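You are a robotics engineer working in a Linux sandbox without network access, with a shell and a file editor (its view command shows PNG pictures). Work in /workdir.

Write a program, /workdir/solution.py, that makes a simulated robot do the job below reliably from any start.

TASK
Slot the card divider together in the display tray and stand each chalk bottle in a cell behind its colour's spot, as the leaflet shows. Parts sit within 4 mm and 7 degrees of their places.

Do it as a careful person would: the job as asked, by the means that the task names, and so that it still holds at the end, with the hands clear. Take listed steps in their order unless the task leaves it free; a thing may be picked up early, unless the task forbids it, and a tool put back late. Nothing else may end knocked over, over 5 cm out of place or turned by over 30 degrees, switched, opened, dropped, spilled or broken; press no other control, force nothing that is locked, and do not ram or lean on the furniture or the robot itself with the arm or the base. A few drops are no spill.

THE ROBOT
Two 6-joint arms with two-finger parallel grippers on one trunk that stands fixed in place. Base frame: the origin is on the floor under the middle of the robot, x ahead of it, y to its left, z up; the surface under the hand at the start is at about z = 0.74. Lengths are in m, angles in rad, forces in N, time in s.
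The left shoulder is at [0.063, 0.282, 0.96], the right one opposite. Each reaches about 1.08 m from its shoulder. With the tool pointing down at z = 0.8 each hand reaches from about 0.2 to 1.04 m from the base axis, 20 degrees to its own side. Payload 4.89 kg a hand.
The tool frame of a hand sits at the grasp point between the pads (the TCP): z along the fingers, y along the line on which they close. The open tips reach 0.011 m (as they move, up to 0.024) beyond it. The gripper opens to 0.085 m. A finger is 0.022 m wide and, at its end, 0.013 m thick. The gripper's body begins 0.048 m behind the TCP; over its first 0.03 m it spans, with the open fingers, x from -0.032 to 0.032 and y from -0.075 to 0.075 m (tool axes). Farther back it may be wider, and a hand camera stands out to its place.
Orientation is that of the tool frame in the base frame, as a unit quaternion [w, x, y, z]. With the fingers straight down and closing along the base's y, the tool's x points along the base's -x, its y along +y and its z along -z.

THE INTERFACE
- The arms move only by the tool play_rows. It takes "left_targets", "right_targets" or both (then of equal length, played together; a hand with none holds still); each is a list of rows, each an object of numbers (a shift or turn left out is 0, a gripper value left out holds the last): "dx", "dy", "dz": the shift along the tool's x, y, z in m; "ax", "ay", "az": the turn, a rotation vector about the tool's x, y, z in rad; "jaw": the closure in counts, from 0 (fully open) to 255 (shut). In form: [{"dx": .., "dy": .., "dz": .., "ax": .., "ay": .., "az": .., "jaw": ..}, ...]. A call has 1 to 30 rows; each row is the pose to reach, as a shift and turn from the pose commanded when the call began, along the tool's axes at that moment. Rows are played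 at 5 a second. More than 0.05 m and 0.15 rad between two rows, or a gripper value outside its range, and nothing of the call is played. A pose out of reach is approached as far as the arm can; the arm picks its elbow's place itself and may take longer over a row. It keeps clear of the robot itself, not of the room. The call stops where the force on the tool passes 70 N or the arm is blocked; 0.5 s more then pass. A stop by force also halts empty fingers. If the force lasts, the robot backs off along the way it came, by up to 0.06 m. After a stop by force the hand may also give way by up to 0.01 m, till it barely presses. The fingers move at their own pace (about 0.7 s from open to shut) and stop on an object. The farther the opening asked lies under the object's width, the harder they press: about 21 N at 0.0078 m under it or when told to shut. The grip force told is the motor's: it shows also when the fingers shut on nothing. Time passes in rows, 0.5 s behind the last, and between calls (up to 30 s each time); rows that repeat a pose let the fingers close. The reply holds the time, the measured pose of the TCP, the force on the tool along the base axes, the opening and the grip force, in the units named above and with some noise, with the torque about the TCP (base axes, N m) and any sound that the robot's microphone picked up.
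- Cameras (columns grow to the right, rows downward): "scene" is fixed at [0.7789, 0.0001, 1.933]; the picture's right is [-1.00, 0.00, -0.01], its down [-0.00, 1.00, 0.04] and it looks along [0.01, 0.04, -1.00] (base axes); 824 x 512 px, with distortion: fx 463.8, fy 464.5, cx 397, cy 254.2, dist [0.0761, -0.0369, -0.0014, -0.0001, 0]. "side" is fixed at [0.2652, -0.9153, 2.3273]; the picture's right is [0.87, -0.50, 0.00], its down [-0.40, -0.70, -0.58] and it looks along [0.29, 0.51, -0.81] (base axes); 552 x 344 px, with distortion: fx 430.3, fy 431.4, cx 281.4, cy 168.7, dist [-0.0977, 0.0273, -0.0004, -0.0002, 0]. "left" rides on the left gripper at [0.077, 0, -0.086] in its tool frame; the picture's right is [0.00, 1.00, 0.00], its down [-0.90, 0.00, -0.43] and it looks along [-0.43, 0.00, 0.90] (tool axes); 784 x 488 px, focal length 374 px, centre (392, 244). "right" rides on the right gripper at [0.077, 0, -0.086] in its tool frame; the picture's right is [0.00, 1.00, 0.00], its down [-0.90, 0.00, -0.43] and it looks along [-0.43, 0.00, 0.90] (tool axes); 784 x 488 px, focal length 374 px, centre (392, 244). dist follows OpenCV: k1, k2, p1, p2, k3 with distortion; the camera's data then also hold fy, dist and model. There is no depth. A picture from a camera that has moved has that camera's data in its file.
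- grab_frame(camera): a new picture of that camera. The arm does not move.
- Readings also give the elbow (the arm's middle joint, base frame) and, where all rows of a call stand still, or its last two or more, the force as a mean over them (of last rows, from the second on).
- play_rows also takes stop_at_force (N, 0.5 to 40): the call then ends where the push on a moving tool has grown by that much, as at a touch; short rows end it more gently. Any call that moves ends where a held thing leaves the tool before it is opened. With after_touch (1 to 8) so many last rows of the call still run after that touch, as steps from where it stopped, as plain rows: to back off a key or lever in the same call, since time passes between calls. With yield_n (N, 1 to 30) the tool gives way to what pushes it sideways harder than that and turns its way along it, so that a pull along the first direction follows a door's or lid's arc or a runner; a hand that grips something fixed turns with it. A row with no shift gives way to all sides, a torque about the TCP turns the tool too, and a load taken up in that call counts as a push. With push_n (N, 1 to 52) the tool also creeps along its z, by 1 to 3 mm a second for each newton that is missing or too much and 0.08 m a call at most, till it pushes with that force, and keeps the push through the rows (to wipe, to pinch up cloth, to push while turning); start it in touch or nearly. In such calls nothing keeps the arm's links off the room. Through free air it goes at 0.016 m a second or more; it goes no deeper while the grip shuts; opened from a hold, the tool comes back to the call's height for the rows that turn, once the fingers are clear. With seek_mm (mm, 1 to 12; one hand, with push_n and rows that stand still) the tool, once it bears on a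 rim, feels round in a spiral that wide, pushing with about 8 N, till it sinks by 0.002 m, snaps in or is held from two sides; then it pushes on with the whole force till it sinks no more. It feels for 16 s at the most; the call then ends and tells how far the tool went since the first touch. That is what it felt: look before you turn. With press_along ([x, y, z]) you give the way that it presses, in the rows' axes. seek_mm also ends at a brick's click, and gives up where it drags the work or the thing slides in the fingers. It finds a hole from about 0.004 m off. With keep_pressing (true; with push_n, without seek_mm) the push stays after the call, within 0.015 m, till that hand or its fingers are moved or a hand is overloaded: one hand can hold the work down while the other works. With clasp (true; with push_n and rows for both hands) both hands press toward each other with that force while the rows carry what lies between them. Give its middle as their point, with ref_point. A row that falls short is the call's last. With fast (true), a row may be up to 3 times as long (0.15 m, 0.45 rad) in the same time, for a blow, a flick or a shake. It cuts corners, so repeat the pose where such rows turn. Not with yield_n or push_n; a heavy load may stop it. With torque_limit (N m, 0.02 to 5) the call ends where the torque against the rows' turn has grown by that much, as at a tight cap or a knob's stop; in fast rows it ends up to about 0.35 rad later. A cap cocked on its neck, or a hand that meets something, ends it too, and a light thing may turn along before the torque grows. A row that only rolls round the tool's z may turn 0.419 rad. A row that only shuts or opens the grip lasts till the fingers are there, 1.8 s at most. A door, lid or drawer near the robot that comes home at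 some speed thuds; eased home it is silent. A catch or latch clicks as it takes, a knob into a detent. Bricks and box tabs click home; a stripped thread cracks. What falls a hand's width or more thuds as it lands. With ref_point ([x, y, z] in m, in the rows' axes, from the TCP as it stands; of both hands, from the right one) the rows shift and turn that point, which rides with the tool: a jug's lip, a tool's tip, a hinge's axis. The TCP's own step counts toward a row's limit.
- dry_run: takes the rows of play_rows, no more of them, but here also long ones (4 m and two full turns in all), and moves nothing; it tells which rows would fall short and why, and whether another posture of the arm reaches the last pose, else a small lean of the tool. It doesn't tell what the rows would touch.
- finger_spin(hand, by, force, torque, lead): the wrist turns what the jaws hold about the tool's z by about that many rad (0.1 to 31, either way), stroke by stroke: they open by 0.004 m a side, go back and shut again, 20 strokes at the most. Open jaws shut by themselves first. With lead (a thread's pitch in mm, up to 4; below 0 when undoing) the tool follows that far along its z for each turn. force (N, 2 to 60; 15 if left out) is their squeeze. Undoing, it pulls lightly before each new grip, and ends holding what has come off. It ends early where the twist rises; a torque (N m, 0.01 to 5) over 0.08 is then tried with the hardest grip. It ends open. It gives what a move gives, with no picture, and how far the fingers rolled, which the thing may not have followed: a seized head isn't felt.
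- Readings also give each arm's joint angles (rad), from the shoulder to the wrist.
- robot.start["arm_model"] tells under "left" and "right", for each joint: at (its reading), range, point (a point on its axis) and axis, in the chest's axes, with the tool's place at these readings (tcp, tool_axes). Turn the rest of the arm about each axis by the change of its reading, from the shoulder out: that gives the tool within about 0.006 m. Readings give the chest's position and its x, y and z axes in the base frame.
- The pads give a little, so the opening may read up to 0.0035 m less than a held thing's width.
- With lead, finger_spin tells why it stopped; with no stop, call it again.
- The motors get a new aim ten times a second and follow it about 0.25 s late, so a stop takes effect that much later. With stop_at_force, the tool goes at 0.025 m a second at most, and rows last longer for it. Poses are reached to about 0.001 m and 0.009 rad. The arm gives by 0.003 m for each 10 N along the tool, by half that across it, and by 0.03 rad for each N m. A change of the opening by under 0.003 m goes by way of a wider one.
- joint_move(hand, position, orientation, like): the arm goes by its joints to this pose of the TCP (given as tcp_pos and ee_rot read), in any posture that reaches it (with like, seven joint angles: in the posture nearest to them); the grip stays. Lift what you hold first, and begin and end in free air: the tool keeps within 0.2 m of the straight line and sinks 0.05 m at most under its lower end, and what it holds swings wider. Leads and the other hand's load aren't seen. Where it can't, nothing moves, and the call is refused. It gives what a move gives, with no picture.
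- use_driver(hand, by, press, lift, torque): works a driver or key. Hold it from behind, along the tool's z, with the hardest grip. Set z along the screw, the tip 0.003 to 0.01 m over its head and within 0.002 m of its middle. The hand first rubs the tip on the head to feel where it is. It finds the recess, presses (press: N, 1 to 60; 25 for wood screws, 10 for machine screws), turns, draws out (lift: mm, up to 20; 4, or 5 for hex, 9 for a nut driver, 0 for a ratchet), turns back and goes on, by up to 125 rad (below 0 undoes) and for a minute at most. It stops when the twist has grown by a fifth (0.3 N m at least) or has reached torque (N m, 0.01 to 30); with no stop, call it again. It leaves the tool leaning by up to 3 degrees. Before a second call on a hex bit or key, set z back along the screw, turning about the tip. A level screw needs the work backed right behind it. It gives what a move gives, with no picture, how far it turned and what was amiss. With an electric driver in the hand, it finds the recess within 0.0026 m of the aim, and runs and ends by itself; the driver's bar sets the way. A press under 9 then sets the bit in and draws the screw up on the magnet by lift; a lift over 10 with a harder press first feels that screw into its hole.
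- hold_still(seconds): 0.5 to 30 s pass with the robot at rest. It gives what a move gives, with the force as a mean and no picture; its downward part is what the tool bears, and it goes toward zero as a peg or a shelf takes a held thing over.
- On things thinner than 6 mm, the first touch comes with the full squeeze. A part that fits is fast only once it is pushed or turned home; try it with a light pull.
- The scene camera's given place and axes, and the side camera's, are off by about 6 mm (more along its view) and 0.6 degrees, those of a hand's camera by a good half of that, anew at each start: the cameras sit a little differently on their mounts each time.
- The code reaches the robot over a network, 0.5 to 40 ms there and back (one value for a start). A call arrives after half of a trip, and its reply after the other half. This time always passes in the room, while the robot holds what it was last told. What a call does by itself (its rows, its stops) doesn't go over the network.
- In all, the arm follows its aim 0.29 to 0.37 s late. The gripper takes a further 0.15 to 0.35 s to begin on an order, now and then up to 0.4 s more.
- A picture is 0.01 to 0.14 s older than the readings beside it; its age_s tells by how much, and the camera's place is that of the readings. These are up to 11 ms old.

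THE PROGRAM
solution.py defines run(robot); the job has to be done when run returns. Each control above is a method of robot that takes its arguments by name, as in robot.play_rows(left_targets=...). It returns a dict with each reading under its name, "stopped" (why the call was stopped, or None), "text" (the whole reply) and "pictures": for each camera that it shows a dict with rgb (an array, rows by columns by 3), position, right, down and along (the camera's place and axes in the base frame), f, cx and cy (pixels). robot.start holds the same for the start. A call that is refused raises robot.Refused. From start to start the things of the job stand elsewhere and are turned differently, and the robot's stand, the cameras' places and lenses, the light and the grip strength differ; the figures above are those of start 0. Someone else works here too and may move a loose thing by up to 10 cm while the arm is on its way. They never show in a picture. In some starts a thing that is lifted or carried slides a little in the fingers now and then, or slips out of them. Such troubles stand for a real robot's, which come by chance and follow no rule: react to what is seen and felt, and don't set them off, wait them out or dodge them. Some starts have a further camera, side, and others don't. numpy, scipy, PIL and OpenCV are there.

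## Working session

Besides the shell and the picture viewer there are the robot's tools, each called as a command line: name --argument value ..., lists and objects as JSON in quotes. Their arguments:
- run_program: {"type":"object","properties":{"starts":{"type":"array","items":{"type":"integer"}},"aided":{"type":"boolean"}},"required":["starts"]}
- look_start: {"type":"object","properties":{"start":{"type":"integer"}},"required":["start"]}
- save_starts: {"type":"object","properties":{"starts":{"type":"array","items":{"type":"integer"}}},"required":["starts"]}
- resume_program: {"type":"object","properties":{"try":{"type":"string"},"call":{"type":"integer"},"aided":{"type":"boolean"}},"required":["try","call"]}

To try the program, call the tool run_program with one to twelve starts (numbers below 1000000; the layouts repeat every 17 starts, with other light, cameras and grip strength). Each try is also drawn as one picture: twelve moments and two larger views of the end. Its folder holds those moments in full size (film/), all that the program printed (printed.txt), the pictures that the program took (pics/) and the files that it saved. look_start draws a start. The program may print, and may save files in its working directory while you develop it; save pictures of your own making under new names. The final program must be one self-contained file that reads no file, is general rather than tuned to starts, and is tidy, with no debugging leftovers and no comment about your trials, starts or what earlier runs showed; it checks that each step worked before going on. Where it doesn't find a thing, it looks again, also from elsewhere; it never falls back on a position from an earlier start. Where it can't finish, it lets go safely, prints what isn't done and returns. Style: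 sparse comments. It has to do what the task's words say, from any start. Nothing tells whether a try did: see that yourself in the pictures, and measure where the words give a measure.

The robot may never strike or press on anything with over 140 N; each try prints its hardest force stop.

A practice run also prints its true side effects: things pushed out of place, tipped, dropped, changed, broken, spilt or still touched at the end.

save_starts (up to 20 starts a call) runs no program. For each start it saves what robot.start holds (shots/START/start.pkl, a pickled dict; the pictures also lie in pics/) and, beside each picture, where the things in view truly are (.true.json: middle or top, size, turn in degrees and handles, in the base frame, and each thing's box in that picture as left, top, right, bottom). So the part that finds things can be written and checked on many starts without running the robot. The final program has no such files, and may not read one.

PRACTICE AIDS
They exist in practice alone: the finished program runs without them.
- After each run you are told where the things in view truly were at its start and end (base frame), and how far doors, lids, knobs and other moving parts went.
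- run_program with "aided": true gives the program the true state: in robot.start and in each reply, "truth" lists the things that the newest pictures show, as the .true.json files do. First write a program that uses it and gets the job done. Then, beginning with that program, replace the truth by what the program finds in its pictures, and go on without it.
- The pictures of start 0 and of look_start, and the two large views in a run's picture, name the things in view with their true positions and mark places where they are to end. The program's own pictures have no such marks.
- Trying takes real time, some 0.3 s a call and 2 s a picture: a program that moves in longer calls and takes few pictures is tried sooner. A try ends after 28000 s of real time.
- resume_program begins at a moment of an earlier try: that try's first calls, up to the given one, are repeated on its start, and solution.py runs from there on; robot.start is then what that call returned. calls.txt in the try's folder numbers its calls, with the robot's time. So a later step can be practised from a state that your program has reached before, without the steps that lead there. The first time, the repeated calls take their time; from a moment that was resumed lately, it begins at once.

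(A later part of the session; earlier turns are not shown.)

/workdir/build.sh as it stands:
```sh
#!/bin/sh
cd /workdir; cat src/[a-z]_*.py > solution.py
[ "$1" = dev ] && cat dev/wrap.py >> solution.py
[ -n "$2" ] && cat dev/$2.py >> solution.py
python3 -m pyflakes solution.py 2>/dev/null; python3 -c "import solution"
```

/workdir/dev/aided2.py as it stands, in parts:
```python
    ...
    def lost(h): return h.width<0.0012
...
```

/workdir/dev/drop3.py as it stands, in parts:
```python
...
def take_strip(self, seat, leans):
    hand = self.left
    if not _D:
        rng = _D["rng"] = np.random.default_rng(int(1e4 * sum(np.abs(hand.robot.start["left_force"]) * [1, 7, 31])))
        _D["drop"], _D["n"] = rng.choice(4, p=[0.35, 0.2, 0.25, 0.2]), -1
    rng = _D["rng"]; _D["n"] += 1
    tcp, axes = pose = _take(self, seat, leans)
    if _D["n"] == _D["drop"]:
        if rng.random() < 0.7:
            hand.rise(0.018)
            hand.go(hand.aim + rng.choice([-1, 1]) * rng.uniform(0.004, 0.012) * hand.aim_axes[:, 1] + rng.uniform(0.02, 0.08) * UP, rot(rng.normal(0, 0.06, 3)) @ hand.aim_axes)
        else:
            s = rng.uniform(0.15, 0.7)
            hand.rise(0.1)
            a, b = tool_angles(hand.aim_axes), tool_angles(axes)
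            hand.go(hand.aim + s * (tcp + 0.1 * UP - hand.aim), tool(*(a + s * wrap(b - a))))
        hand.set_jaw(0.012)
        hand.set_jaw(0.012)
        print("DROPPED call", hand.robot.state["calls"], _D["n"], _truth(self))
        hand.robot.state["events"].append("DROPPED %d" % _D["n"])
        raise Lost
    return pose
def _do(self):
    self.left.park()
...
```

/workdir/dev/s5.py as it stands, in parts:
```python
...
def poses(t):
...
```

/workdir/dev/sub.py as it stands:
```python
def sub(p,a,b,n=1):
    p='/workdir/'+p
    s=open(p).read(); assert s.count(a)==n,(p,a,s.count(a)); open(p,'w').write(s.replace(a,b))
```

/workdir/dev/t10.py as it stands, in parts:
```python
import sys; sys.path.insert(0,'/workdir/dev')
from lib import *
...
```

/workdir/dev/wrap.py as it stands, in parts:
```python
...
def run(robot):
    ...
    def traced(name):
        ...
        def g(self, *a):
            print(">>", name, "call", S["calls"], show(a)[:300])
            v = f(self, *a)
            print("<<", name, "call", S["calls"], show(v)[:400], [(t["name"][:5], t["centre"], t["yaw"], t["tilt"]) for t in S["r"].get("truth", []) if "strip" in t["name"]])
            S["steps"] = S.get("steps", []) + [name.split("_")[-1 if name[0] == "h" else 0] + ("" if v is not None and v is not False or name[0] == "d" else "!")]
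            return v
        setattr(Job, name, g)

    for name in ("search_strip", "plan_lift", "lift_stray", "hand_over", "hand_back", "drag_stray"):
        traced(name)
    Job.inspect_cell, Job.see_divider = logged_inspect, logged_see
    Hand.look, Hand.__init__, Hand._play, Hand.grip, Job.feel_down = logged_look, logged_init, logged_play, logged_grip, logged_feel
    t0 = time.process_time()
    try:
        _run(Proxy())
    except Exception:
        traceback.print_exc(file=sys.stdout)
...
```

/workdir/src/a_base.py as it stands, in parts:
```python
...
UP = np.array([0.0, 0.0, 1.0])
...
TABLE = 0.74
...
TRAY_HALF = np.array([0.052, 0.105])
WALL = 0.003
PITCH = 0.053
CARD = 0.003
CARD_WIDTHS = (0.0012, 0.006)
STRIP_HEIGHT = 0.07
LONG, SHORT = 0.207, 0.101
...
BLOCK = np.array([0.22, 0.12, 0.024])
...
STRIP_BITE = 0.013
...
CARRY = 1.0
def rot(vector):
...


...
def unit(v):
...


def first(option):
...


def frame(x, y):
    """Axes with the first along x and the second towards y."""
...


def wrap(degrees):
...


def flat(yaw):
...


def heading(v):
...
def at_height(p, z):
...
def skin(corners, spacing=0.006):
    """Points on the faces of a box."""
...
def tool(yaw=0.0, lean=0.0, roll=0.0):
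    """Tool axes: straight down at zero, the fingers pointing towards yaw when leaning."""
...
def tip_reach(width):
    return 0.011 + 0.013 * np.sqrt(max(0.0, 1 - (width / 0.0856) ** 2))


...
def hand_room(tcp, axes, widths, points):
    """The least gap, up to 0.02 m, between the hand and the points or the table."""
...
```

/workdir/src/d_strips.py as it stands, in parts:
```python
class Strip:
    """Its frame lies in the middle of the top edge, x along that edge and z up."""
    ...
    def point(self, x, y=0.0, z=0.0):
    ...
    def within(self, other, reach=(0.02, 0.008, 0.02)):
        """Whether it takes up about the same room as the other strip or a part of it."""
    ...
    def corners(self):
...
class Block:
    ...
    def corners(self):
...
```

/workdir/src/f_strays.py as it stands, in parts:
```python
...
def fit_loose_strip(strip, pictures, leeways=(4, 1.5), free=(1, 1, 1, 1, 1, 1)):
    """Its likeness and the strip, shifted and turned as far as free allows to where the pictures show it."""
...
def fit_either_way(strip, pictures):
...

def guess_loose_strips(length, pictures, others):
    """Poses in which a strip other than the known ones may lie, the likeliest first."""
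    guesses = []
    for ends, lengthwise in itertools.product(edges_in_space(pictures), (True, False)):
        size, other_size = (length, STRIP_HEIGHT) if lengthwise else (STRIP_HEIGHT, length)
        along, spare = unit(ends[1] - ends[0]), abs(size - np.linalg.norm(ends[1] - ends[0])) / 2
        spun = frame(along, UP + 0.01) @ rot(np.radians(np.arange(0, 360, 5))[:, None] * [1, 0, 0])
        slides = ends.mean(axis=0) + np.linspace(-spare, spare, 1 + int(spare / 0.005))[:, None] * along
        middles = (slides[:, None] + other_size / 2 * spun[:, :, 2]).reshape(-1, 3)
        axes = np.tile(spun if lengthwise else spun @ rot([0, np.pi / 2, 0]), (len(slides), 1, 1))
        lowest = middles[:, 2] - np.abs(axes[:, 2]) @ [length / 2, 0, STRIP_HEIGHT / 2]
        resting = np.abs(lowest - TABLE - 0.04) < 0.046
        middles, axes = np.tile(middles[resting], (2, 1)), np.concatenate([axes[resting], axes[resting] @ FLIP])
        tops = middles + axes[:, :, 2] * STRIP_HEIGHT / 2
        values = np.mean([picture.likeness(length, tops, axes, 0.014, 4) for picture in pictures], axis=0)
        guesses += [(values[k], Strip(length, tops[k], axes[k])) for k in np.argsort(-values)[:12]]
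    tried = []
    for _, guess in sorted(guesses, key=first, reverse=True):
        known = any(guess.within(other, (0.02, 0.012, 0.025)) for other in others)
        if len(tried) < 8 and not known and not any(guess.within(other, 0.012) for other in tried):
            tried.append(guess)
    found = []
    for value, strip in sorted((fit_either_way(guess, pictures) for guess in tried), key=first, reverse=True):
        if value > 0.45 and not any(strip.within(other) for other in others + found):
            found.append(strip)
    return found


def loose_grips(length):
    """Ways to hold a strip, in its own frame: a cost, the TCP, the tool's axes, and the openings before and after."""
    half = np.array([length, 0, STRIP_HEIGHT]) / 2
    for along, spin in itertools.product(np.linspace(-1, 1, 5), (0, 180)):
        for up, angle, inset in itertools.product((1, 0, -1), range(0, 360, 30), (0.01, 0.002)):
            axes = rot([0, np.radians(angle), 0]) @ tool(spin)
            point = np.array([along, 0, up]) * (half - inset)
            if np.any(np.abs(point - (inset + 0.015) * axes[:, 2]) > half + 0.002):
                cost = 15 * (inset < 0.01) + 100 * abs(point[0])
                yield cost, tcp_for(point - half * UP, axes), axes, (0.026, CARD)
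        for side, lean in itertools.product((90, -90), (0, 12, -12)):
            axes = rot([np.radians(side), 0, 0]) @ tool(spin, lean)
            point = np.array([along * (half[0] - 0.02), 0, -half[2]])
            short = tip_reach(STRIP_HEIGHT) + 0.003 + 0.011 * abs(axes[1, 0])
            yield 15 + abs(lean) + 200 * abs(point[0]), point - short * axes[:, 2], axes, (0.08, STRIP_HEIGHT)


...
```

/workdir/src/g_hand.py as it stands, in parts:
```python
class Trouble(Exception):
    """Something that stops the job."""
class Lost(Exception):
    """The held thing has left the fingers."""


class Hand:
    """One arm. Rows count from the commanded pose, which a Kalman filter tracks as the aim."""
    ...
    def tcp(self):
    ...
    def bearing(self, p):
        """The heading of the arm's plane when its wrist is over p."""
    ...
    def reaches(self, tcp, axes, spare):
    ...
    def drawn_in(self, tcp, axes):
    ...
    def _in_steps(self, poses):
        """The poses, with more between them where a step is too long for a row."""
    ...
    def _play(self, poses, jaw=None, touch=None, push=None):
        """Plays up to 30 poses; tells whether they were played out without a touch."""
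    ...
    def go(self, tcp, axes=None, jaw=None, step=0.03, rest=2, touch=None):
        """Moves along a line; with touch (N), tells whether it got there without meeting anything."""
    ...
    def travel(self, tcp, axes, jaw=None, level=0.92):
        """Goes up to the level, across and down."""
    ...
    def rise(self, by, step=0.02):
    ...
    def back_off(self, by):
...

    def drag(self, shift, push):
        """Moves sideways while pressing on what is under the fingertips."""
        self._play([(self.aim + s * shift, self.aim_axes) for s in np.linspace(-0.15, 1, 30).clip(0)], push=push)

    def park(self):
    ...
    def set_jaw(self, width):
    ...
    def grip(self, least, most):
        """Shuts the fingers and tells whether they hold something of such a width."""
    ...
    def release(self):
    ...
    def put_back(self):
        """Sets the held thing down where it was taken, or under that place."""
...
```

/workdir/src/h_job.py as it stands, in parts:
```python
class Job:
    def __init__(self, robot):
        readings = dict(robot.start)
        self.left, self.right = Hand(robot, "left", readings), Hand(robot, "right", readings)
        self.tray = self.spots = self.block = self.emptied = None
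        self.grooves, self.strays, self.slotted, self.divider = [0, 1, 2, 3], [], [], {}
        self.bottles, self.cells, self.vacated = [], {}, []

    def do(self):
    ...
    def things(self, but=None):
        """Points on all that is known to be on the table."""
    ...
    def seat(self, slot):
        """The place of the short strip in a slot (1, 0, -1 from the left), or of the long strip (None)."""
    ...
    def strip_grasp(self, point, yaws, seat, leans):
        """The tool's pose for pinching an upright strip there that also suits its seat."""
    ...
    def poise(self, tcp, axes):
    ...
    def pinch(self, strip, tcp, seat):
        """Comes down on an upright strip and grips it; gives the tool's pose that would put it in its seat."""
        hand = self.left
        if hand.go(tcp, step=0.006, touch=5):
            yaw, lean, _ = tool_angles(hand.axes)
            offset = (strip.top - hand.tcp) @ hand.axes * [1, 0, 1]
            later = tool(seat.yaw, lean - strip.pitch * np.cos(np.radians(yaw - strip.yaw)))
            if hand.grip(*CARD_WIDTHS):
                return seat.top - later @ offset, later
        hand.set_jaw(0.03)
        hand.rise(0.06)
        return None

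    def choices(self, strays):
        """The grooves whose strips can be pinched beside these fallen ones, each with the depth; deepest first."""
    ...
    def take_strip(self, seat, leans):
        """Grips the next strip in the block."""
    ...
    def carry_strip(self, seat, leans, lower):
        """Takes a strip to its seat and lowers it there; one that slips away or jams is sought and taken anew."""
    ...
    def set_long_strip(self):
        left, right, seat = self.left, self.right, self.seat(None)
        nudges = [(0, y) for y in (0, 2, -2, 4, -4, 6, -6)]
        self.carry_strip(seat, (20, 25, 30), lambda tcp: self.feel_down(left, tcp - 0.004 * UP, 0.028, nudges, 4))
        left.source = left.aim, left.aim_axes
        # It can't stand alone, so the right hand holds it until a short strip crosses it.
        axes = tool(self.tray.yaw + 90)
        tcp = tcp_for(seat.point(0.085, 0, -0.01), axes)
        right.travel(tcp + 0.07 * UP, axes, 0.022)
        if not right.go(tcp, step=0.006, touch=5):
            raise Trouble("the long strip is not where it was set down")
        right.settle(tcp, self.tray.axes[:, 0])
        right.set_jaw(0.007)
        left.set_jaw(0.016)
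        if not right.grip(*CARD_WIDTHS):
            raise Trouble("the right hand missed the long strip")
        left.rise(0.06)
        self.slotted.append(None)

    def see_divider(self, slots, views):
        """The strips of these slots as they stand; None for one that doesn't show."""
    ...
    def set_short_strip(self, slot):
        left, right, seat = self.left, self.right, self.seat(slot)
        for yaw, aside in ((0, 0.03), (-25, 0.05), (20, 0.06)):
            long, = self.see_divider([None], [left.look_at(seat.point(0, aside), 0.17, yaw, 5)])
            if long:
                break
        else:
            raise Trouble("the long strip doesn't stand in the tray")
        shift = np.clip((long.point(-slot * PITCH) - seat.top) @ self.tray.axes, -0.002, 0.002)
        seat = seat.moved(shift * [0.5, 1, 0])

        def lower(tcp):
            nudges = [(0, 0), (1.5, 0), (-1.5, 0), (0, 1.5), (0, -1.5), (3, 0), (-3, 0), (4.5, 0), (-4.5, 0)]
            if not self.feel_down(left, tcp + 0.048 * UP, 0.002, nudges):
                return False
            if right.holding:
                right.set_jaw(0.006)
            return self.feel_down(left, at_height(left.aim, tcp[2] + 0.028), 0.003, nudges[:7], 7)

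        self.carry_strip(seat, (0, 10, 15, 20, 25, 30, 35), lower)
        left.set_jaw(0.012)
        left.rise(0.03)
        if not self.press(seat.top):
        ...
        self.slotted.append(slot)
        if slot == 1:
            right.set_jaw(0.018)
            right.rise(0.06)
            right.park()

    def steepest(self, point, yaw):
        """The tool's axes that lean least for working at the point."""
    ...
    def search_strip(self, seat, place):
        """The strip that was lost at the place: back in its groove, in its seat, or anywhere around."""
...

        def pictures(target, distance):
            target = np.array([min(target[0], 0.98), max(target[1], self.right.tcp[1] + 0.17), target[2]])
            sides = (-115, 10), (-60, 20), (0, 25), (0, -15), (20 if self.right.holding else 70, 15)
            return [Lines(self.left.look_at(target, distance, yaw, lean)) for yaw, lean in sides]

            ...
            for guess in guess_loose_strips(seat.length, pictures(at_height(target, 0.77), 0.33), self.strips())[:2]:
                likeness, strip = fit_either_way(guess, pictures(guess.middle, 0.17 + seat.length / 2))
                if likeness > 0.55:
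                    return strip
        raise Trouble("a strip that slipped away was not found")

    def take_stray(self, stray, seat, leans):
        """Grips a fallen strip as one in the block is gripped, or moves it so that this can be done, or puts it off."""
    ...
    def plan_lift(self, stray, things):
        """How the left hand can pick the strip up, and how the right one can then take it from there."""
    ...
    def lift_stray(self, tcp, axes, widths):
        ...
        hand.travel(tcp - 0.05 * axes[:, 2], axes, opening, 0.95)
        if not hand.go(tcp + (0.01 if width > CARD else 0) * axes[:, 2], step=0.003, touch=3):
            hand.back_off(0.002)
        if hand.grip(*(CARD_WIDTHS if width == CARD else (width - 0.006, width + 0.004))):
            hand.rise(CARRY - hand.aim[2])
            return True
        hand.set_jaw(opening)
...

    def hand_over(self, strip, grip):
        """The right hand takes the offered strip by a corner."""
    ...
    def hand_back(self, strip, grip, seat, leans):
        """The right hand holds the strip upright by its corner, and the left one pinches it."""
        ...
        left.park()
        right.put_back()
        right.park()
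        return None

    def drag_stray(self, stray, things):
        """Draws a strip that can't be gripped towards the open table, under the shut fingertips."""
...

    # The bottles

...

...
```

```bash
cd /workdir && python3 - <<'EOF'
import sys; sys.path.insert(0,'/workdir/dev')
from sub import sub
sub('src/a_base.py','''    return 0.011 + 0.013 * np.sqrt(max(0.0, 1 - (width / 0.0856) ** 2))''','''    return np.interp(width, (0.0, 0.03, 0.045, 0.06, 0.073, 0.0856), (0.024, 0.0234, 0.0216, 0.019, 0.0153, 0.0107))''')
EOF
cat > dev/exp_w.py <<'EOF'


def run(robot):
    r = dict(robot.start); r.update(robot.hold_still(seconds=0.5))
    hand = Hand(robot, "left", r)
    rng = np.random.default_rng(1)
    def strip():
        hand.readings.update(robot.grab_frame(camera="scene"))
        return min([t for t in hand.readings["truth"] if "short" in t["name"] and t["tilt"] > 45], key=lambda t: -t["centre"][1])
    res = {}
    variants = [("b0", 0, 0), ("b1.2", 0.0012, 0), ("b2.2", 0.0022, 0), ("b3.2", 0.0032, 0), ("push2", 0.001, 2), ("ramp", 0.002, -1)]
    for k in range(36):
        name, back, push = variants[k % 6]
        t = strip()
        c = np.array(t["centre"]) + np.r_[rng.normal(0, 0.0007, 2), 0]
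        yaw = wrap(2 * t["yaw"]) / 2
        axes = tool(yaw + rng.normal(0, 1), rng.normal(0, 1), rng.normal(0, 1))
        hand.travel(c + 0.03 * UP, axes, 0.077, 0.8)
        hand.go(c + 0.006 * UP, step=0.003, touch=3)
        z0 = hand.tcp[2]
        if back: hand.back_off(back)
        z1 = hand.tcp[2]
        if push > 0:
            hand._play([(hand.aim, hand.aim_axes)] * 5, 0.06, push=push)
        if push < 0:
            hand.set_jaw(0.0725); hand.set_jaw(0.067)
        ok = hand.grip(0.064, 0.074)
        f = hand.readings["left_force"][2]; w = hand.width
        try:
            if ok:
                hand.rise(0.06)
                robot.hold_still(seconds=1)
                q = strip(); ok = q["centre"][2] > t["centre"][2] + 0.04
                home = np.array([0.81, 0.294, 0]) + np.r_[rng.uniform(-0.05, 0.05), 0, 0] if k < 23 else np.array([0.75, 0.47, 0])
                hand.go(at_height(home, 0.83), tool(-91)); hand.go(at_height(home, 0.75), step=0.004, touch=3)
                hand.rise(0.002); hand.release()
        except Lost:
            ok = "lost"
        hand.set_jaw(0.08); hand.rise(0.04)
        print(k, name, ok, t["centre"], t["yaw"], t["tilt"], "z0 %.4f dz %.4f F %.1f w %.4f" % (z0, z1 - z0, f, w))
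EOF
./build.sh x exp_w; cat /tmp/s5?.out | sort -n
```

```text
0 020_start0 L z 0.756 tilt 115 OK  0.79* 34s
1 020_start1 L z 0.757 tilt 117 OK  0.85* 0.53 0.51 32s
2 020_start10 s z 0.758 tilt 118 OK  0.87* 0.55 0.54 24s
3 020_start2 s z 0.799 tilt 0 OK  0.69* 0.47 0.47 0.46 25s
4 020_start3 L z 0.799 tilt 0 OK  0.73* 34s
5 020_start4 s z 0.799 tilt 0 OK  0.70* 0.53 0.52 0.52 28s
6 020_start5 L z 0.791 tilt 6 OK  0.57* 0.46 33s
7 020_start6 L z 0.792 tilt 90 OK  0.81* 0.58 32s
```

resume_program --try "022_start10" --call 237 --aided true

```text
start 10: the program ran to its end; ended at 1370 s after 422 calls; force stops 0; side effects: none; picture: runs/024_start10/film.png
truly, at the start (base frame, m): long divider strip middle [0.89, 0.293, 0.783], turned -91.0 degrees; short divider strip middle [0.725, 0.295, 0.783], turned -91.0 degrees; short divider strip middle [0.78, 0.295, 0.783], turned -91.0 degrees; short divider strip middle [0.835, 0.294, 0.783], turned -91.0 degrees; red chalk bottle middle [0.891, -0.355, 0.795], turned 132.0 degrees; red chalk bottle middle [0.724, -0.396, 0.795], turned -17.0 degrees; yellow chalk bottle middle [0.697, -0.172, 0.795], turned -94.0 degrees; yellow chalk bottle middle [0.936, -0.266, 0.795], turned -61.0 degrees; blue chalk bottle middle [0.811, -0.144, 0.795], turned 59.0 degrees; blue chalk bottle middle [0.79, -0.295, 0.795], turned 126.0 degrees; green chalk bottle middle [0.924, -0.168, 0.795], turned -22.0 degrees; green chalk bottle middle [0.678, -0.274, 0.795], turned -59.0 degrees; display tray middle [0.79, 0.05, 0.775], turned -90.0 degrees
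truly, at the end (base frame, m): long divider strip middle [0.789, 0.05, 0.785], turned -90.0 degrees; short divider strip middle [0.788, 0.103, 0.785], turned 0.0 degrees; short divider strip middle [0.805, 0.47, 0.741], turned 91.0 degrees; short divider strip middle [0.789, 0.05, 0.785], turned 0.0 degrees; red chalk bottle middle [0.891, -0.355, 0.795], turned 132.0 degrees; red chalk bottle middle [0.724, -0.396, 0.795], turned -17.0 degrees; yellow chalk bottle middle [0.697, -0.172, 0.795], turned -94.0 degrees; yellow chalk bottle middle [0.936, -0.266, 0.795], turned -61.0 degrees; blue chalk bottle middle [0.811, -0.144, 0.795], turned 59.0 degrees; blue chalk bottle middle [0.79, -0.295, 0.795], turned 126.0 degrees; green chalk bottle middle [0.924, -0.168, 0.795], turned -22.0 degrees; green chalk bottle middle [0.678, -0.274, 0.795], turned -59.0 degrees; grooved block middle [0.828, 0.294, 0.752], turned -90.0 degrees; display tray middle [0.789, 0.05, 0.775], turned -90.0 degrees
5, 0.765] 89.0 90 z0 0.7779 dz 0.0010 F 2.4 w 0.0705
5 ramp False [0.776, 0.292, 0.765] -90.0 90 z0 0.7796 dz 0.0021 F 20.4 w 0.0000
6 b0 True [0.8, 0.291, 0.765] -90.0 90 z0 0.7784 dz 0.0000 F 7.0 w 0.0702
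7 b1.2 True [0.825, 0.293, 0.765] -91.0 90 z0 0.7780 dz 0.0010 F 2.5 w 0.0700
8 b2.2 True [0.811, 0.294, 0.765] 89.0 90 z0 0.7781 dz 0.0021 F 1.1 w 0.0697
9 b3.2 False [0.779, 0.293, 0.765] -91.0 90 z0 0.7786 dz 0.0030 F 18.0 w 0.0029
10 push2 True [0.755, 0.293, 0.765] -91.0 90 z0 0.7779 dz 0.0001 F 2.8 w 0.0702
11 ramp False [0.833, 0.293, 0.765] 89.0 90 z0 0.7784 dz 0.0019 F 14.7 w 0.0000
12 b0 lost [0.825, 0.293, 0.765] 89.0 90 z0 0.7785 dz 0.0000 F 5.0 w 0.0705
13 b1.2 True [0.824, 0.274, 0.765] 8.0 90 z0 0.7780 dz 0.0012 F 4.2 w 0.0700
14 b2.2 False [0.826, 0.294, 0.765] -91.0 90 z0 0.7784 dz 0.0024 F 18.1 w 0.0000
15 b3.2 False [0.817, 0.295, 0.765] -92.0 90 z0 0.7782 dz 0.0030 F 17.4 w 0.0000
16 push2 False [0.813, 0.295, 0.765] -92.0 90 z0 0.7786 dz 0.0013 F 9.2 w 0.0000
17 ramp False [0.804, 0.296, 0.765] -92.0 90 z0 0.7784 dz 0.0022 F 19.9 w 0.0002
18 b0 True [0.795, 0.295, 0.765] -90.0 90 z0 0.7785 dz 0.0000 F 4.0 w 0.0701
19 b1.2 True [0.814, 0.294, 0.765] -91.0 90 z0 0.7781 dz 0.0011 F 1.8 w 0.0705
20 b2.2 False [0.786, 0.293, 0.765] 88.0 90 z0 0.7784 dz 0.0020 F 21.7 w 0.0000
21 b3.2 False [0.808, 0.292, 0.765] 90.0 90 z0 0.7795 dz 0.0030 F 2.7 w 0.0001
22 push2 False [0.816, 0.293, 0.765] 92.0 90 z0 0.7788 dz 0.0012 F 4.5 w 0.0001
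23 ramp True [0.795, 0.289, 0.765] 94.0 90 z0 0.7781 dz 0.0022 F 0.6 w 0.0701
24 b0 True [0.749, 0.471, 0.741] 89.0 90 z0 0.7541 dz 0.0000 F 5.0 w 0.0703
25 b1.2 False [0.75, 0.471, 0.741] -91.0 90 z0 0.7552 dz 0.0011 F 19.1 w 0.0058
26 b2.2 True [0.738, 0.473, 0.741] -93.0 90 z0 0.7540 dz 0.0022 F 0.1 w 0.0701
27 b3.2 False [0.75, 0.471, 0.741] 89.0 90 z0 0.7544 dz 0.0033 F 18.2 w 0.0000
28 push2 False [0.769, 0.471, 0.741] 89.0 90 z0 0.7554 dz 0.0008 F 11.9 w 0.0002
29 ramp False [0.79, 0.471, 0.741] 89.0 90 z0 0.7543 dz 0.0021 F 14.1 w 0.0002
30 b0 False [0.81, 0.471, 0.741] 89.0 90 z0 0.7557 dz 0.0000 F 18.4 w 0.0000
31 b1.2 True [0.781, 0.472, 0.741] 89.0 90 z0 0.7541 dz 0.0009 F 2.1 w 0.0696
32 b2.2 False [0.75, 0.469, 0.741] -91.0 90 z0 0.7545 dz 0.0019 F 21.3 w 0.0001
33 b3.2 True [0.772, 0.468, 0.741] -92.0 90 z0 0.7539 dz 0.0029 F 0.2 w 0.0698
34 push2 False [0.75, 0.469, 0.741] 88.0 90 z0 0.7546 dz 0.0011 F 13.7 w 0.0000
35 ramp False [0.769, 0.469, 0.741] 91.0 90 z0 0.7548 dz 0.0019 F 10.6 w 0.0000
```

```bash
cd /workdir && cat > dev/exp_d.py <<'EOF'


def run(robot):
    r = dict(robot.start); r.update(robot.hold_still(seconds=0.5))
    hand = Hand(robot, "left", r)
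    rng = np.random.default_rng(1)
    def strip(name="short"):
        hand.readings.update(robot.grab_frame(camera="scene"))
        return min([t for t in hand.readings["truth"] if name in t["name"] and (t["tilt"] > 45 or name == "block")], key=lambda t: -t["centre"][1])
    def lay(place, yaw):
        for _ in range(3):
            t = strip(); c = np.array(t["centre"])
            hand.travel(c + 0.03 * UP, tool(wrap(2 * t["yaw"]) / 2), 0.077, 0.8)
            hand.go(c + 0.006 * UP, step=0.003, touch=3)
            ok = hand.grip(0.064, 0.074)
            print("  W", ok)
            try:
                if ok:
                    hand.rise(0.05); hand.go(at_height(place, 0.83), tool(yaw)); hand.go(at_height(place, 0.784), step=0.004, touch=3); hand.release(); hand.rise(0.04)
                    return
            except Lost:
                print("  lost")
            hand.set_jaw(0.08); hand.rise(0.04)
    for k, (push, way) in enumerate([(4, 0.05), (2, 0.05), (8, 0.05), (4, 0.05), (4, 0.05), (3, 0.05)]):
        b = np.array(strip("block")["centre"])
        lay(b + [0, 0.06 + 0.022, 0] if k < 3 else b + [0, 0.06 + 0.03, 0], 0 if k < 3 else -90 + 20 * (k - 3))
        t = strip(); c = np.array(t["centre"])
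        hand.travel(c + 0.05 * UP, tool(), 0.0, 0.82)
        hand.go(c + 0.01 * UP, step=0.003, touch=3)
        a = hand.tcp
        hand.drag(np.array([0, way, 0]), push)
        print(k, push, t["centre"], t["yaw"], t["tilt"], "hand", np.round(hand.tcp - a, 4), hand.readings["left_force"], hand.readings["text"][-200:].replace("\n", " | ")[:0])
        hand.rise(0.04)
        q = strip(); print("   ->", np.round(np.array(q["centre"]) - c, 3), q["yaw"], q["tilt"])
EOF
./build.sh x exp_d; cat /tmp/s5?.out | sort -n | tail -n +9
```

```text
8 020_start7 L z 0.783 tilt 0 OK  0.63* 37s
9 020_start9 s z 0.758 tilt 119 OK  0.89* 0.50 0.50 22s
10 021_start0 L z 0.765 tilt 90 OK  0.68* 30s
11 021_start0 s z 0.755 tilt 73 OK  0.91* 22s
12 021_start1 s z 0.782 tilt 58 OK  0.87* 23s
13 021_start2 s z 0.799 tilt 0 OK  0.65* 0.50 0.50 0.47 0.46 0.46 21s
14 021_start3 s z 0.799 tilt 0 OK  0.73* 0.50 17s
15 021_start4 s z 0.799 tilt 0 OK  0.71* 0.53 0.51 0.50 0.50 18s
16 021_start5 L z 0.791 tilt 9 OK  0.65* 29s
17 022_start10 s z 0.782 tilt 58 OK  0.82* 0.48 17s
18 022_start10 s z 0.765 tilt 90 OK  0.68* 0.46 23s
19 022_start11 s z 0.765 tilt 90 OK  0.75* 0.55 21s
20 022_start12 s z 0.758 tilt 83 OK  0.82* 0.56 24s
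21 022_start5 L z 0.791 tilt 9 OK  0.64* 29s
22 022_start6 L z 0.741 tilt 90 OK  0.89* 0.64 26s
23 022_start7 s z 0.757 tilt 97 OK  0.86* 0.53 26s
24 022_start8 s z 0.799 tilt 0 OK  0.68* 0.56 0.54 0.51 0.45 24s
25 022_start9 s z 0.765 tilt 90 OK  0.72* 0.53 0.50 0.47 21s
```

resume_program --try "022_start10" --call 237 --aided true

```text
start 10: the program crashed; ended at 564 s after 24 calls; force stops 1, the hardest at 70 N; side effects: dt block is still touched; picture: runs/025_start10/film.png
truly, at the start (base frame, m): long divider strip middle [0.89, 0.293, 0.783], turned -91.0 degrees; short divider strip middle [0.725, 0.295, 0.783], turned -91.0 degrees; short divider strip middle [0.78, 0.295, 0.783], turned -91.0 degrees; short divider strip middle [0.835, 0.294, 0.783], turned -91.0 degrees; red chalk bottle middle [0.891, -0.355, 0.795], turned 132.0 degrees; red chalk bottle middle [0.724, -0.396, 0.795], turned -17.0 degrees; yellow chalk bottle middle [0.697, -0.172, 0.795], turned -94.0 degrees; yellow chalk bottle middle [0.936, -0.266, 0.795], turned -61.0 degrees; blue chalk bottle middle [0.811, -0.144, 0.795], turned 59.0 degrees; blue chalk bottle middle [0.79, -0.295, 0.795], turned 126.0 degrees; green chalk bottle middle [0.924, -0.168, 0.795], turned -22.0 degrees; green chalk bottle middle [0.678, -0.274, 0.795], turned -59.0 degrees; display tray middle [0.79, 0.05, 0.775], turned -90.0 degrees
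truly, at the end (base frame, m): long divider strip middle [0.789, 0.05, 0.785], turned -90.0 degrees; short divider strip middle [0.788, 0.103, 0.785], turned 0.0 degrees; short divider strip middle [0.809, 0.403, 0.741], turned 176.0 degrees; short divider strip middle [0.789, 0.05, 0.785], turned 0.0 degrees; red chalk bottle middle [0.891, -0.355, 0.795], turned 132.0 degrees; red chalk bottle middle [0.724, -0.396, 0.795], turned -17.0 degrees; yellow chalk bottle middle [0.697, -0.172, 0.795], turned -94.0 degrees; yellow chalk bottle middle [0.936, -0.266, 0.795], turned -61.0 degrees; blue chalk bottle middle [0.811, -0.144, 0.795], turned 59.0 degrees; blue chalk bottle middle [0.79, -0.295, 0.795], turned 126.0 degrees; green chalk bottle middle [0.924, -0.168, 0.795], turned -22.0 degrees; green chalk bottle middle [0.678, -0.274, 0.795], turned -59.0 degrees; grooved block middle [0.803, 0.305, 0.752], turned -96.0 degrees; display tray middle [0.789, 0.05, 0.775], turned -90.0 degrees
  W True
0 4 [0.807, 0.376, 0.756] 180.0 66 hand [ 0.      0.0491 -0.0208] [0.2, -1.1, 2.1] 
   -> [ 0.     0.002 -0.001] 179.0 66
Traceback (most recent call last):
  File "solution.py", line 1715, in run
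    lay(b + [0, 0.06 + 0.022, 0] if k < 3 else b + [0, 0.06 + 0.03, 0], 0 if k < 3 else -90 + 20 * (k - 3))
    ~~~^^^^^^^^^^^^^^^^^^^^^^^^^^^^^^^^^^^^^^^^^^^^^^^^^^^^^^^^^^^^^^^^^^^^^^^^^^^^^^^^^^^^^^^^^^^^^^^^^^^^
  File "solution.py", line 1704, in lay
    ok = hand.grip(0.064, 0.074)
  File "solution.py", line 1005, in grip
    self.set_jaw(0.0)
    ~~~~~~~~~~~~^^^^^
  File "solution.py", line 1001, in set_jaw
    self._play([(self.aim, self.aim_axes)] * 2, width)
    ~~~~~~~~~~^^^^^^^^^^^^^^^^^^^^^^^^^^^^^^^^^^^^^^^^
  File "solution.py", line 943, in _play
    raise Trouble(f"the {self.side} arm was stopped: {stopped}")
<run_path>.Trouble: the left arm was stopped: stopped in row 1 (left hand): the force on the tool passed its limit at 70 N (the readings are from after the stop); the commanded pose is now the measured one
```

```bash
cd /workdir && cat > dev/exp_d.py <<'EOF'


def run(robot):
    r = dict(robot.start); r.update(robot.hold_still(seconds=0.5))
    hand = Hand(robot, "left", r)
    rng = np.random.default_rng(1)
    def strip(name="short"):
        hand.readings.update(robot.grab_frame(camera="scene"))
        return min([t for t in hand.readings["truth"] if name in t["name"] and (t["tilt"] > 45 or name == "block")], key=lambda t: -t["centre"][1])
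    def take(roll):
        t = strip(); c = np.array(t["centre"])
        yaw = wrap(2 * t["yaw"]) / 2
        axes = tool(yaw, 0, -roll if abs(t["tilt"] - 90) > 3 else 0)
        hand.travel(c - 0.05 * axes[:, 2], axes, 0.078, 0.8)
        hand.go(c - 0.004 * axes[:, 2], step=0.003, touch=3)
        a = hand.tcp
        ok = hand.grip(0.064, 0.074)
        print("  W", roll, t["centre"], t["yaw"], t["tilt"], ok, hand.width, np.round((c - a) @ axes, 4), hand.readings["left_force"], np.round(axes[:, 2], 2))
        try:
            if ok:
                hand.rise(0.06)
                q = strip(); print("     held", q["centre"], q["tilt"])
                return True
        except Lost:
            print("  lost")
        hand.set_jaw(0.08); hand.rise(0.04)
    def lay(place, yaw):
        hand.go(at_height(place, 0.83), tool(yaw)); hand.go(at_height(place, 0.784), step=0.004, touch=3); hand.release(); hand.rise(0.04)
    def push():
        t = strip(); c = np.array(t["centre"]); yaw = wrap(2 * t["yaw"]) / 2
        s = c - (0.0505 + 0.018) * flat(yaw)
        hand.travel(at_height(s, 0.8), tool(yaw), 0.0, 0.83)
        hand.go(at_height(s, 0.762), step=0.003, touch=3)
        ok = hand.go(hand.aim + 0.09 * flat(yaw + 20) - 0.0005 * UP, step=0.005, touch=8)
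        hand.rise(0.05)
        q = strip(); print("  push", ok, t["centre"], t["yaw"], t["tilt"], "->", q["centre"], q["yaw"], q["tilt"], strip("block")["centre"])
    take(0)
    for k, roll in enumerate((18, 21, 15, 24, 18, 12, None, None)):
        b = np.array(strip("block")["centre"])
        lay(b + [-0.03, 0.06 + (0.022 if k % 2 == 0 else 0.028), 0], 0)
        if roll and take(roll):
            continue
        for _ in range(3):
            if abs(strip()["tilt"] - 90) > 3 or strip()["centre"][1] < b[1] + 0.115:
                push()
            if abs(strip()["tilt"] - 90) < 3 and take(0):
                break
        else:
            return
EOF
./build.sh x exp_d
```

```text
(no output)
```

resume_program --try "022_start10" --call 237 --aided true

```text
start 10: the program ran to its end; ended at 624 s after 75 calls; force stops 0; side effects: none; picture: runs/026_start10/film.png
truly, at the start (base frame, m): long divider strip middle [0.89, 0.293, 0.783], turned -91.0 degrees; short divider strip middle [0.725, 0.295, 0.783], turned -91.0 degrees; short divider strip middle [0.78, 0.295, 0.783], turned -91.0 degrees; short divider strip middle [0.835, 0.294, 0.783], turned -91.0 degrees; red chalk bottle middle [0.891, -0.355, 0.795], turned 132.0 degrees; red chalk bottle middle [0.724, -0.396, 0.795], turned -17.0 degrees; yellow chalk bottle middle [0.697, -0.172, 0.795], turned -94.0 degrees; yellow chalk bottle middle [0.936, -0.266, 0.795], turned -61.0 degrees; blue chalk bottle middle [0.811, -0.144, 0.795], turned 59.0 degrees; blue chalk bottle middle [0.79, -0.295, 0.795], turned 126.0 degrees; green chalk bottle middle [0.924, -0.168, 0.795], turned -22.0 degrees; green chalk bottle middle [0.678, -0.274, 0.795], turned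 -59.0 degrees; display tray middle [0.79, 0.05, 0.775], turned -90.0 degrees
truly, at the end (base frame, m): long divider strip middle [0.789, 0.05, 0.785], turned -90.0 degrees; short divider strip middle [0.788, 0.103, 0.785], turned 0.0 degrees; short divider strip middle [0.85, 0.399, 0.741], turned 178.0 degrees; short divider strip middle [0.789, 0.05, 0.785], turned 0.0 degrees; red chalk bottle middle [0.891, -0.355, 0.795], turned 132.0 degrees; red chalk bottle middle [0.724, -0.396, 0.795], turned -17.0 degrees; yellow chalk bottle middle [0.697, -0.172, 0.795], turned -94.0 degrees; yellow chalk bottle middle [0.936, -0.266, 0.795], turned -61.0 degrees; blue chalk bottle middle [0.811, -0.144, 0.795], turned 59.0 degrees; blue chalk bottle middle [0.79, -0.295, 0.795], turned 126.0 degrees; green chalk bottle middle [0.924, -0.168, 0.795], turned -22.0 degrees; green chalk bottle middle [0.678, -0.274, 0.795], turned -59.0 degrees; grooved block middle [0.807, 0.292, 0.752], turned -91.0 degrees; display tray middle [0.789, 0.05, 0.775], turned -90.0 degrees
  W 0 [0.708, 0.28, 0.765] 148.0 90 True 0.0699 [0.0001 0.0005 0.0126] [-2.0, 0.3, 7.0] [ 0.  0. -1.]
     held [0.707, 0.28, 0.823] 90
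  W 18 [0.777, 0.377, 0.756] 180.0 66 False 0.0419 [0.     0.0006 0.0121] [-4.0, -7.6, 24.8] [ 0.   -0.31 -0.95]
  push False [0.78, 0.393, 0.741] -179.0 90 -> [0.817, 0.397, 0.741] 179.0 90 [0.807, 0.294, 0.752]
  W 0 [0.817, 0.397, 0.741] 179.0 90 False 0.0 [0.0004 0.0003 0.0367] [-0.2, 0.0, -0.1] [ 0.  0. -1.]
  push False [0.817, 0.397, 0.741] 179.0 90 -> [0.835, 0.398, 0.741] 178.0 90 [0.807, 0.292, 0.752]
  W 0 [0.835, 0.398, 0.741] 178.0 90 False 0.0001 [0.0006 0.0001 0.0365] [0.6, 0.8, -1.2] [ 0.  0. -1.]
  push False [0.835, 0.398, 0.741] 178.0 90 -> [0.85, 0.399, 0.741] 178.0 90 [0.807, 0.292, 0.752]
  W 0 [0.85, 0.399, 0.741] 178.0 90 False 0.0 [ 0.0006 -0.      0.0361] [0.4, -0.3, -0.3] [ 0.  0. -1.]
```

```bash
cd /workdir && python3 - <<'EOF'
import sys,re; sys.path.insert(0,'/workdir/dev')
from sub import sub
s=open('src/h_job.py').read()
a=s.index('    def drag_stray('); b=s.index('    # The bottles')
s=s[:a]+'''    def plan_pushes(self, stray, things):
        """Ways to shove the strip by an edge towards the open table, as that edge's middle and the shift; best first."""
        body, options = skin(stray.corners(), 0.012), []
        solid, footprint = cKDTree(things), cKDTree(things[:, :2])
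        edges = [stray.point(side * stray.length / 2, 0, -STRIP_HEIGHT / 2) for side in (1, -1)]
        for edge, way in itertools.product(edges + [stray.top, stray.point(0, 0, -STRIP_HEIGHT)], (0.05, 0.08, 0.12, 0.17)):
            shift = way * flat(heading(stray.middle - edge))
            gaps = [solid.query(body + s * shift + 0.008 * UP)[0].min() for s in np.linspace(0, 1, 9)]
            if min(gaps) > min(0.005, gaps[0] - 0.002) and np.all(np.abs((body + shift)[:, :2] - (0.81, 0.2)) < (0.24, 0.42)):
                room = np.minimum(footprint.query((body + shift)[:, :2])[0], 0.03)
                far = max(0.0, stray.middle[0] + shift[0] - 0.88)
                options.append((0.1 * way + 0.3 * far - room.min() - room.mean(), edge, shift))
        return [option[1:] for option in sorted(options, key=first)]

    def push_stray(self, stray, things):
        hand, around = self.left, np.concatenate([things, skin(stray.corners())])
        for edge, shift in [] if self.right.holding else self.plan_pushes(stray, things):
            start = edge - 0.02 * unit(shift)
            outwards = np.cross(flat(hand.bearing(start)), UP)
            for level, lean, spin in itertools.product((0, JIG_PLATE, BLOCK[2]), (0, 15, 30), (0, 180, 90, 270)):
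                axes = rot(np.radians(lean) * outwards) @ tool(heading(shift) + spin)
                tcp = at_height(start, TABLE + level + 0.003 + 0.013 * np.sin(np.radians(lean))) - tip_reach(0) * axes[:, 2]
                path = [tcp + s * (shift + 0.008 * unit(shift)) for s in np.linspace(0, 1, 9)]
                if (TABLE + level < edge[2] and hand_room(tcp, axes, (0.0,), around) > 0.002
                        and all(hand.reaches(p, axes, 0.004) and hand_room(p, axes, (0.0,), things) > 0.002 for p in path)):
                    hand.travel(hand.drawn_in(tcp + 0.06 * UP, axes), axes, 0.0)
                    hovering = hand.go(tcp - 0.0045 * UP, step=0.003, touch=3)
                    hand.slide(path[-1] - tcp, None if hovering and level == BLOCK[2] else 2)
                    hand.rise(0.05)
                    return stray.middle + shift
        raise Trouble("a fallen strip lies where it can't be picked up")

'''+s[b:]
open('src/h_job.py','w').write(s)
sub('src/g_hand.py','''    def drag(self, shift, push):
        """Moves sideways while pressing on what is under the fingertips."""''','''    def slide(self, shift, push):
        """Moves sideways; with push (N), the fingertips keep to what is under them."""''')
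sub('src/a_base.py','''WALL = 0.003
''','''WALL = 0.003
JIG_PLATE = 0.006
''')
sub('src/f_strays.py','''def guess_loose_strips(''','''def levelled(strip, likeness, pictures):
    """The strip lying quite flat on the table or on the block, if the pictures bear that out; else as it is."""
    if abs(strip.axes[2, 1]) < 0.98:
        return strip
    level = min((TABLE, TABLE + BLOCK[2]), key=lambda z: abs(z - strip.middle[2]))
    axes = frame(at_height(strip.axes[:, 0], 0), strip.axes[2, 1] * UP)
    lying = Strip(strip.length, at_height(strip.middle, level + CARD / 2) + axes[:, 2] * STRIP_HEIGHT / 2, axes)
    value, lying = fit_loose_strip(lying, pictures, (1.5,), (1, 0, 1, 0, 1, 0))
    return lying if value > likeness - 0.06 else strip


def guess_loose_strips(''')
sub('src/f_strays.py','''axes, (0.08, STRIP_HEIGHT)''','''axes, (0.078, STRIP_HEIGHT)''')
sub('src/h_job.py','''                likeness, strip = fit_either_way(guess, pictures(guess.middle, 0.17 + seat.length / 2))
                if likeness > 0.55:
                    return strip
''','''                closer = pictures(guess.middle, 0.17 + seat.length / 2)
                likeness, strip = fit_either_way(guess, closer)
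                if likeness > 0.55:
                    return levelled(strip, likeness, closer)
''')
sub('src/h_job.py','''        if not hand.go(tcp + (0.01 if width > CARD else 0) * axes[:, 2], step=0.003, touch=3):
            hand.back_off(0.002)
''','''        # Across its width, a strip is only caught if the fingertips bear on what it lies on.
        if not hand.go(tcp + (0.013 if width > CARD else 0) * axes[:, 2], step=0.003, touch=3) and width == CARD:
            hand.back_off(0.002)
''')
EOF
sed -n '/def carry_strip/,/def set_long_strip/p;/def take_stray/,/def meeting/p' src/h_job.py
```

```text
    def carry_strip(self, seat, leans, lower):
        """Takes a strip to its seat and lowers it there; one that slips away or jams is sought and taken anew."""
        left, place = self.left, None
        for _ in range(10):
            if place is None and self.strays and not self.choices(self.strays):
                place = self.strays.pop().middle
            try:
                if place is None:
                    pose = self.take_strip(seat, leans)
                else:
                    stray = self.search_strip(seat, place)
                    if seat.length == SHORT and stray.within(seat):
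                        left.travel(seat.top + 0.1 * UP, self.steepest(seat.top, seat.yaw))
                        return
                    pose = self.take_stray(stray, seat, leans)
                if pose:
                    tcp, axes = pose
                    left.rise(0.1 if left.aim[2] < 0.9 else 0.01)
                    left.travel(tcp + self.tray.axes @ [0, 0.07, 0.1], axes, level=0.915)
                    left.go(tcp + 0.1 * UP)
                    if lower(tcp):
                        return
                    left.put_back()
                elif stray in self.strays:
                    place = None
                    continue
            except Lost:
                left.rise(0.04)
                if not self.right.holding:
                    self.right.park()
            place = left.tcp
        raise Trouble("a strip could not be brought to its place")

    def set_long_strip(self):
    def take_stray(self, stray, seat, leans):
        """Grips a fallen strip as one in the block is gripped, or moves it so that this can be done, or puts it off."""
        things = self.things()
        if stray.upright:
            point = stray.point(0, 0, -STRIP_BITE) + 0.6 * at_height(stray.point(0, 0, -STRIP_HEIGHT) - stray.top, 0)
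            tcp, axes = self.strip_grasp(point, (stray.yaw, stray.yaw + 180), seat, leans)
            if hand_room(tcp, axes, (0.032, CARD), things) > 0.002 and np.linalg.norm(tcp - self.right.tcp) > 0.12:
                self.poise(tcp, axes)
                return self.pinch(stray, tcp, seat)
        plan = not self.right.holding and self.plan_lift(stray, things)
        if plan:
            (tcp, axes, widths), (offer, strip, grip) = plan
            if self.lift_stray(tcp, axes, widths):
                deeper = (self.left.source[0] - tcp) @ axes[:, 2]
                self.left.go(offer[0] + deeper * offer[1][:, 2], offer[1])
                return self.hand_over(strip, grip) and self.hand_back(strip, grip, seat, leans)
        elif stray.length == SHORT and self.choices(self.strays + [stray]):
            self.strays.append(stray)
        else:
            self.drag_stray(stray, things)
        return None

    def meeting(self):
```

```bash
cd /workdir && python3 - <<'EOF'
import sys,re; sys.path.insert(0,'/workdir/dev')
from sub import sub
s=open('src/h_job.py').read()
a=s.index('    def carry_strip('); b=s.index('    def set_long_strip')
s=s[:a]+'''    def carry_strip(self, seat, leans, lower):
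        """Takes a strip to its seat and lowers it there; one that slips away or jams is sought and taken anew."""
        left, place = self.left, None
        for _ in range(14):
            if place is None and self.strays and not self.choices(self.strays):
                place = self.strays.pop().middle
            stray = place is not None and self.search_strip(seat, place)
            if stray and seat.length == SHORT and stray.within(seat):
                left.travel(seat.top + 0.1 * UP, self.steepest(seat.top, seat.yaw))
                return
            try:
                pose = self.take_stray(stray, seat, leans) if stray else self.take_strip(seat, leans)
                if pose:
                    tcp, axes = pose
                    left.rise(0.1 if left.aim[2] < 0.9 else 0.01)
                    left.travel(tcp + self.tray.axes @ [0, 0.07, 0.1], axes, level=0.915)
                    left.go(tcp + 0.1 * UP)
                    if lower(tcp):
                        return
                    left.put_back()
                place = None if stray in self.strays else left.tcp
            except Lost as lost:
                place = lost.place
                left.rise(0.04)
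                if not self.steadying:
                    self.right.park()
        raise Trouble("a strip could not be brought to its place")

'''+s[b:]
a=s.index('    def take_stray('); b=s.index('    def meeting')
s=s[:a]+'''    def take_stray(self, stray, seat, leans):
        """Grips a fallen strip as one in the block is gripped, or moves it so that this can be done, or puts it off."""
        things = self.things()
        self.fumbles += 1
        if stray.upright and self.fumbles < 3:
            point = stray.point(0, 0, -STRIP_BITE) + 0.6 * at_height(stray.point(0, 0, -STRIP_HEIGHT) - stray.top, 0)
            tcp, axes = self.strip_grasp(point, (stray.yaw, stray.yaw + 180), seat, leans)
            if hand_room(tcp, axes, (0.032, CARD), things) > 0.002 and np.linalg.norm(tcp - self.right.tcp) > 0.12:
                self.poise(tcp, axes)
                return self.pinch(stray, tcp, seat)
        plan = not self.steadying and self.fumbles < 4 and self.plan_lift(stray, things)
        if plan:
            (tcp, axes, widths), (offer, strip, grip) = plan
            if self.lift_stray(tcp, axes, widths):
                deeper = (self.left.source[0] - tcp) @ axes[:, 2]
                self.left.go(offer[0] + deeper * offer[1][:, 2], offer[1])
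                return self.hand_over(strip, grip) and self.hand_back(strip, grip, seat, leans)
            return None
        self.fumbles = 0
        if stray.length == SHORT and self.choices(self.strays + [stray]):
            self.strays.append(stray)
        else:
            self.push_stray(stray, things)
        return None

'''+s[b:]
open('src/h_job.py','w').write(s)
sub('src/h_job.py','''        self.bottles, self.cells, self.vacated = [], {}, []
''','''        self.steadying, self.fumbles = False, 0
        self.bottles, self.cells, self.vacated = [], {}, []
''')
sub('src/h_job.py','''            if hand.grip(*CARD_WIDTHS):
                return seat.top''','''            if hand.grip(*CARD_WIDTHS):
                self.fumbles = 0
                return seat.top''')
sub('src/h_job.py','''            hand.rise(CARRY - hand.aim[2])
            return True''','''            self.fumbles = 0
            hand.rise(CARRY - hand.aim[2])
            return True''')
sub('src/h_job.py','''        left.rise(0.06)
        self.slotted.append(None)
''','''        left.rise(0.06)
        self.slotted.append(None)
        self.steadying = True
''')
sub('src/h_job.py','''            if right.holding:
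                right.set_jaw(0.006)''','''            if self.steadying:
                right.set_jaw(0.006)''')
sub('src/h_job.py','''        if slot == 1:
            right.set_jaw(0.018)''','''        if self.steadying:
            self.steadying = False
            right.set_jaw(0.018)''')
sub('src/h_job.py','''(20 if self.right.holding else 70, 15)''','''(20 if self.steadying else 70, 15)''')
sub('src/h_job.py','''[] if self.right.holding else self.plan_pushes''','''[] if self.steadying else self.plan_pushes''')
sub('src/h_job.py''','''                    hand.rise(0.05)
                    return stray.middle + shift
''','''                    hand.rise(0.05)
                    return
''')
sub('src/h_job.py','''        right.put_back()
        right.park()
        return None
''','''        right.put_back()
        raise Lost(right.tcp)
''')
sub('src/g_hand.py','''    """The held thing has left the fingers."""
''','''    """The held thing has left the fingers at this place."""

    def __init__(self, place):
        super().__init__("something slipped out of the fingers")
        self.place = place
''')
sub('src/g_hand.py','''            raise Lost
        if stopped and not touched and "left the tool" not in stopped:
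''','''            raise Lost(self.tcp)
        if "left the tool" in stopped:
            return self._play(self._in_steps(poses[-1:] * 2)[:30], jaw, touch, push)
        if stopped and not touched:
''')
sub('dev/drop3.py','''        raise Lost
''','''        raise Lost(hand.tcp)
''')
sub('dev/wrap.py','''"drag_stray"''','''"push_stray"''')
sub('dev/wrap.py','''name[0] == "d"''','''name[:2] == "pu"''')
EOF
grep -n "Lost" src/*.py; ./build.sh dev drop3; grep -h "left the tool\|held thing" runs/022*/log.txt | head -3; grep -h "held thing" runs/022_start10/calls.txt | head -2 | cut -c1-400
```

```text
src/g_hand.py:7:class Lost(Exception):
src/g_hand.py:127:            raise Lost(self.tcp)
src/h_job.py:36:            except (Trouble, Lost, hand.robot.Refused):
src/h_job.py:203:            except Lost as lost:
src/h_job.py:464:        raise Lost(right.tcp)
src/h_job.py:586:        except Lost:
src/h_job.py:648:        except Lost:
src/h_job.py:668:    except (Trouble, Lost, robot.Refused) as trouble:
STOP 448.7 set_short_strip/carry_strip/take_stray stopped in row 3 (left hand): the held thing left  L [0.7972, 0.2925, 0.9993] R [0.6207, -0.4504, 1.0401]
STOP 159.5 set_short_strip/carry_strip stopped in row 14 (left hand): the held thing left L [0.7903, 0.074, 0.9203] R [0.7895, -0.1344, 0.8207]
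```

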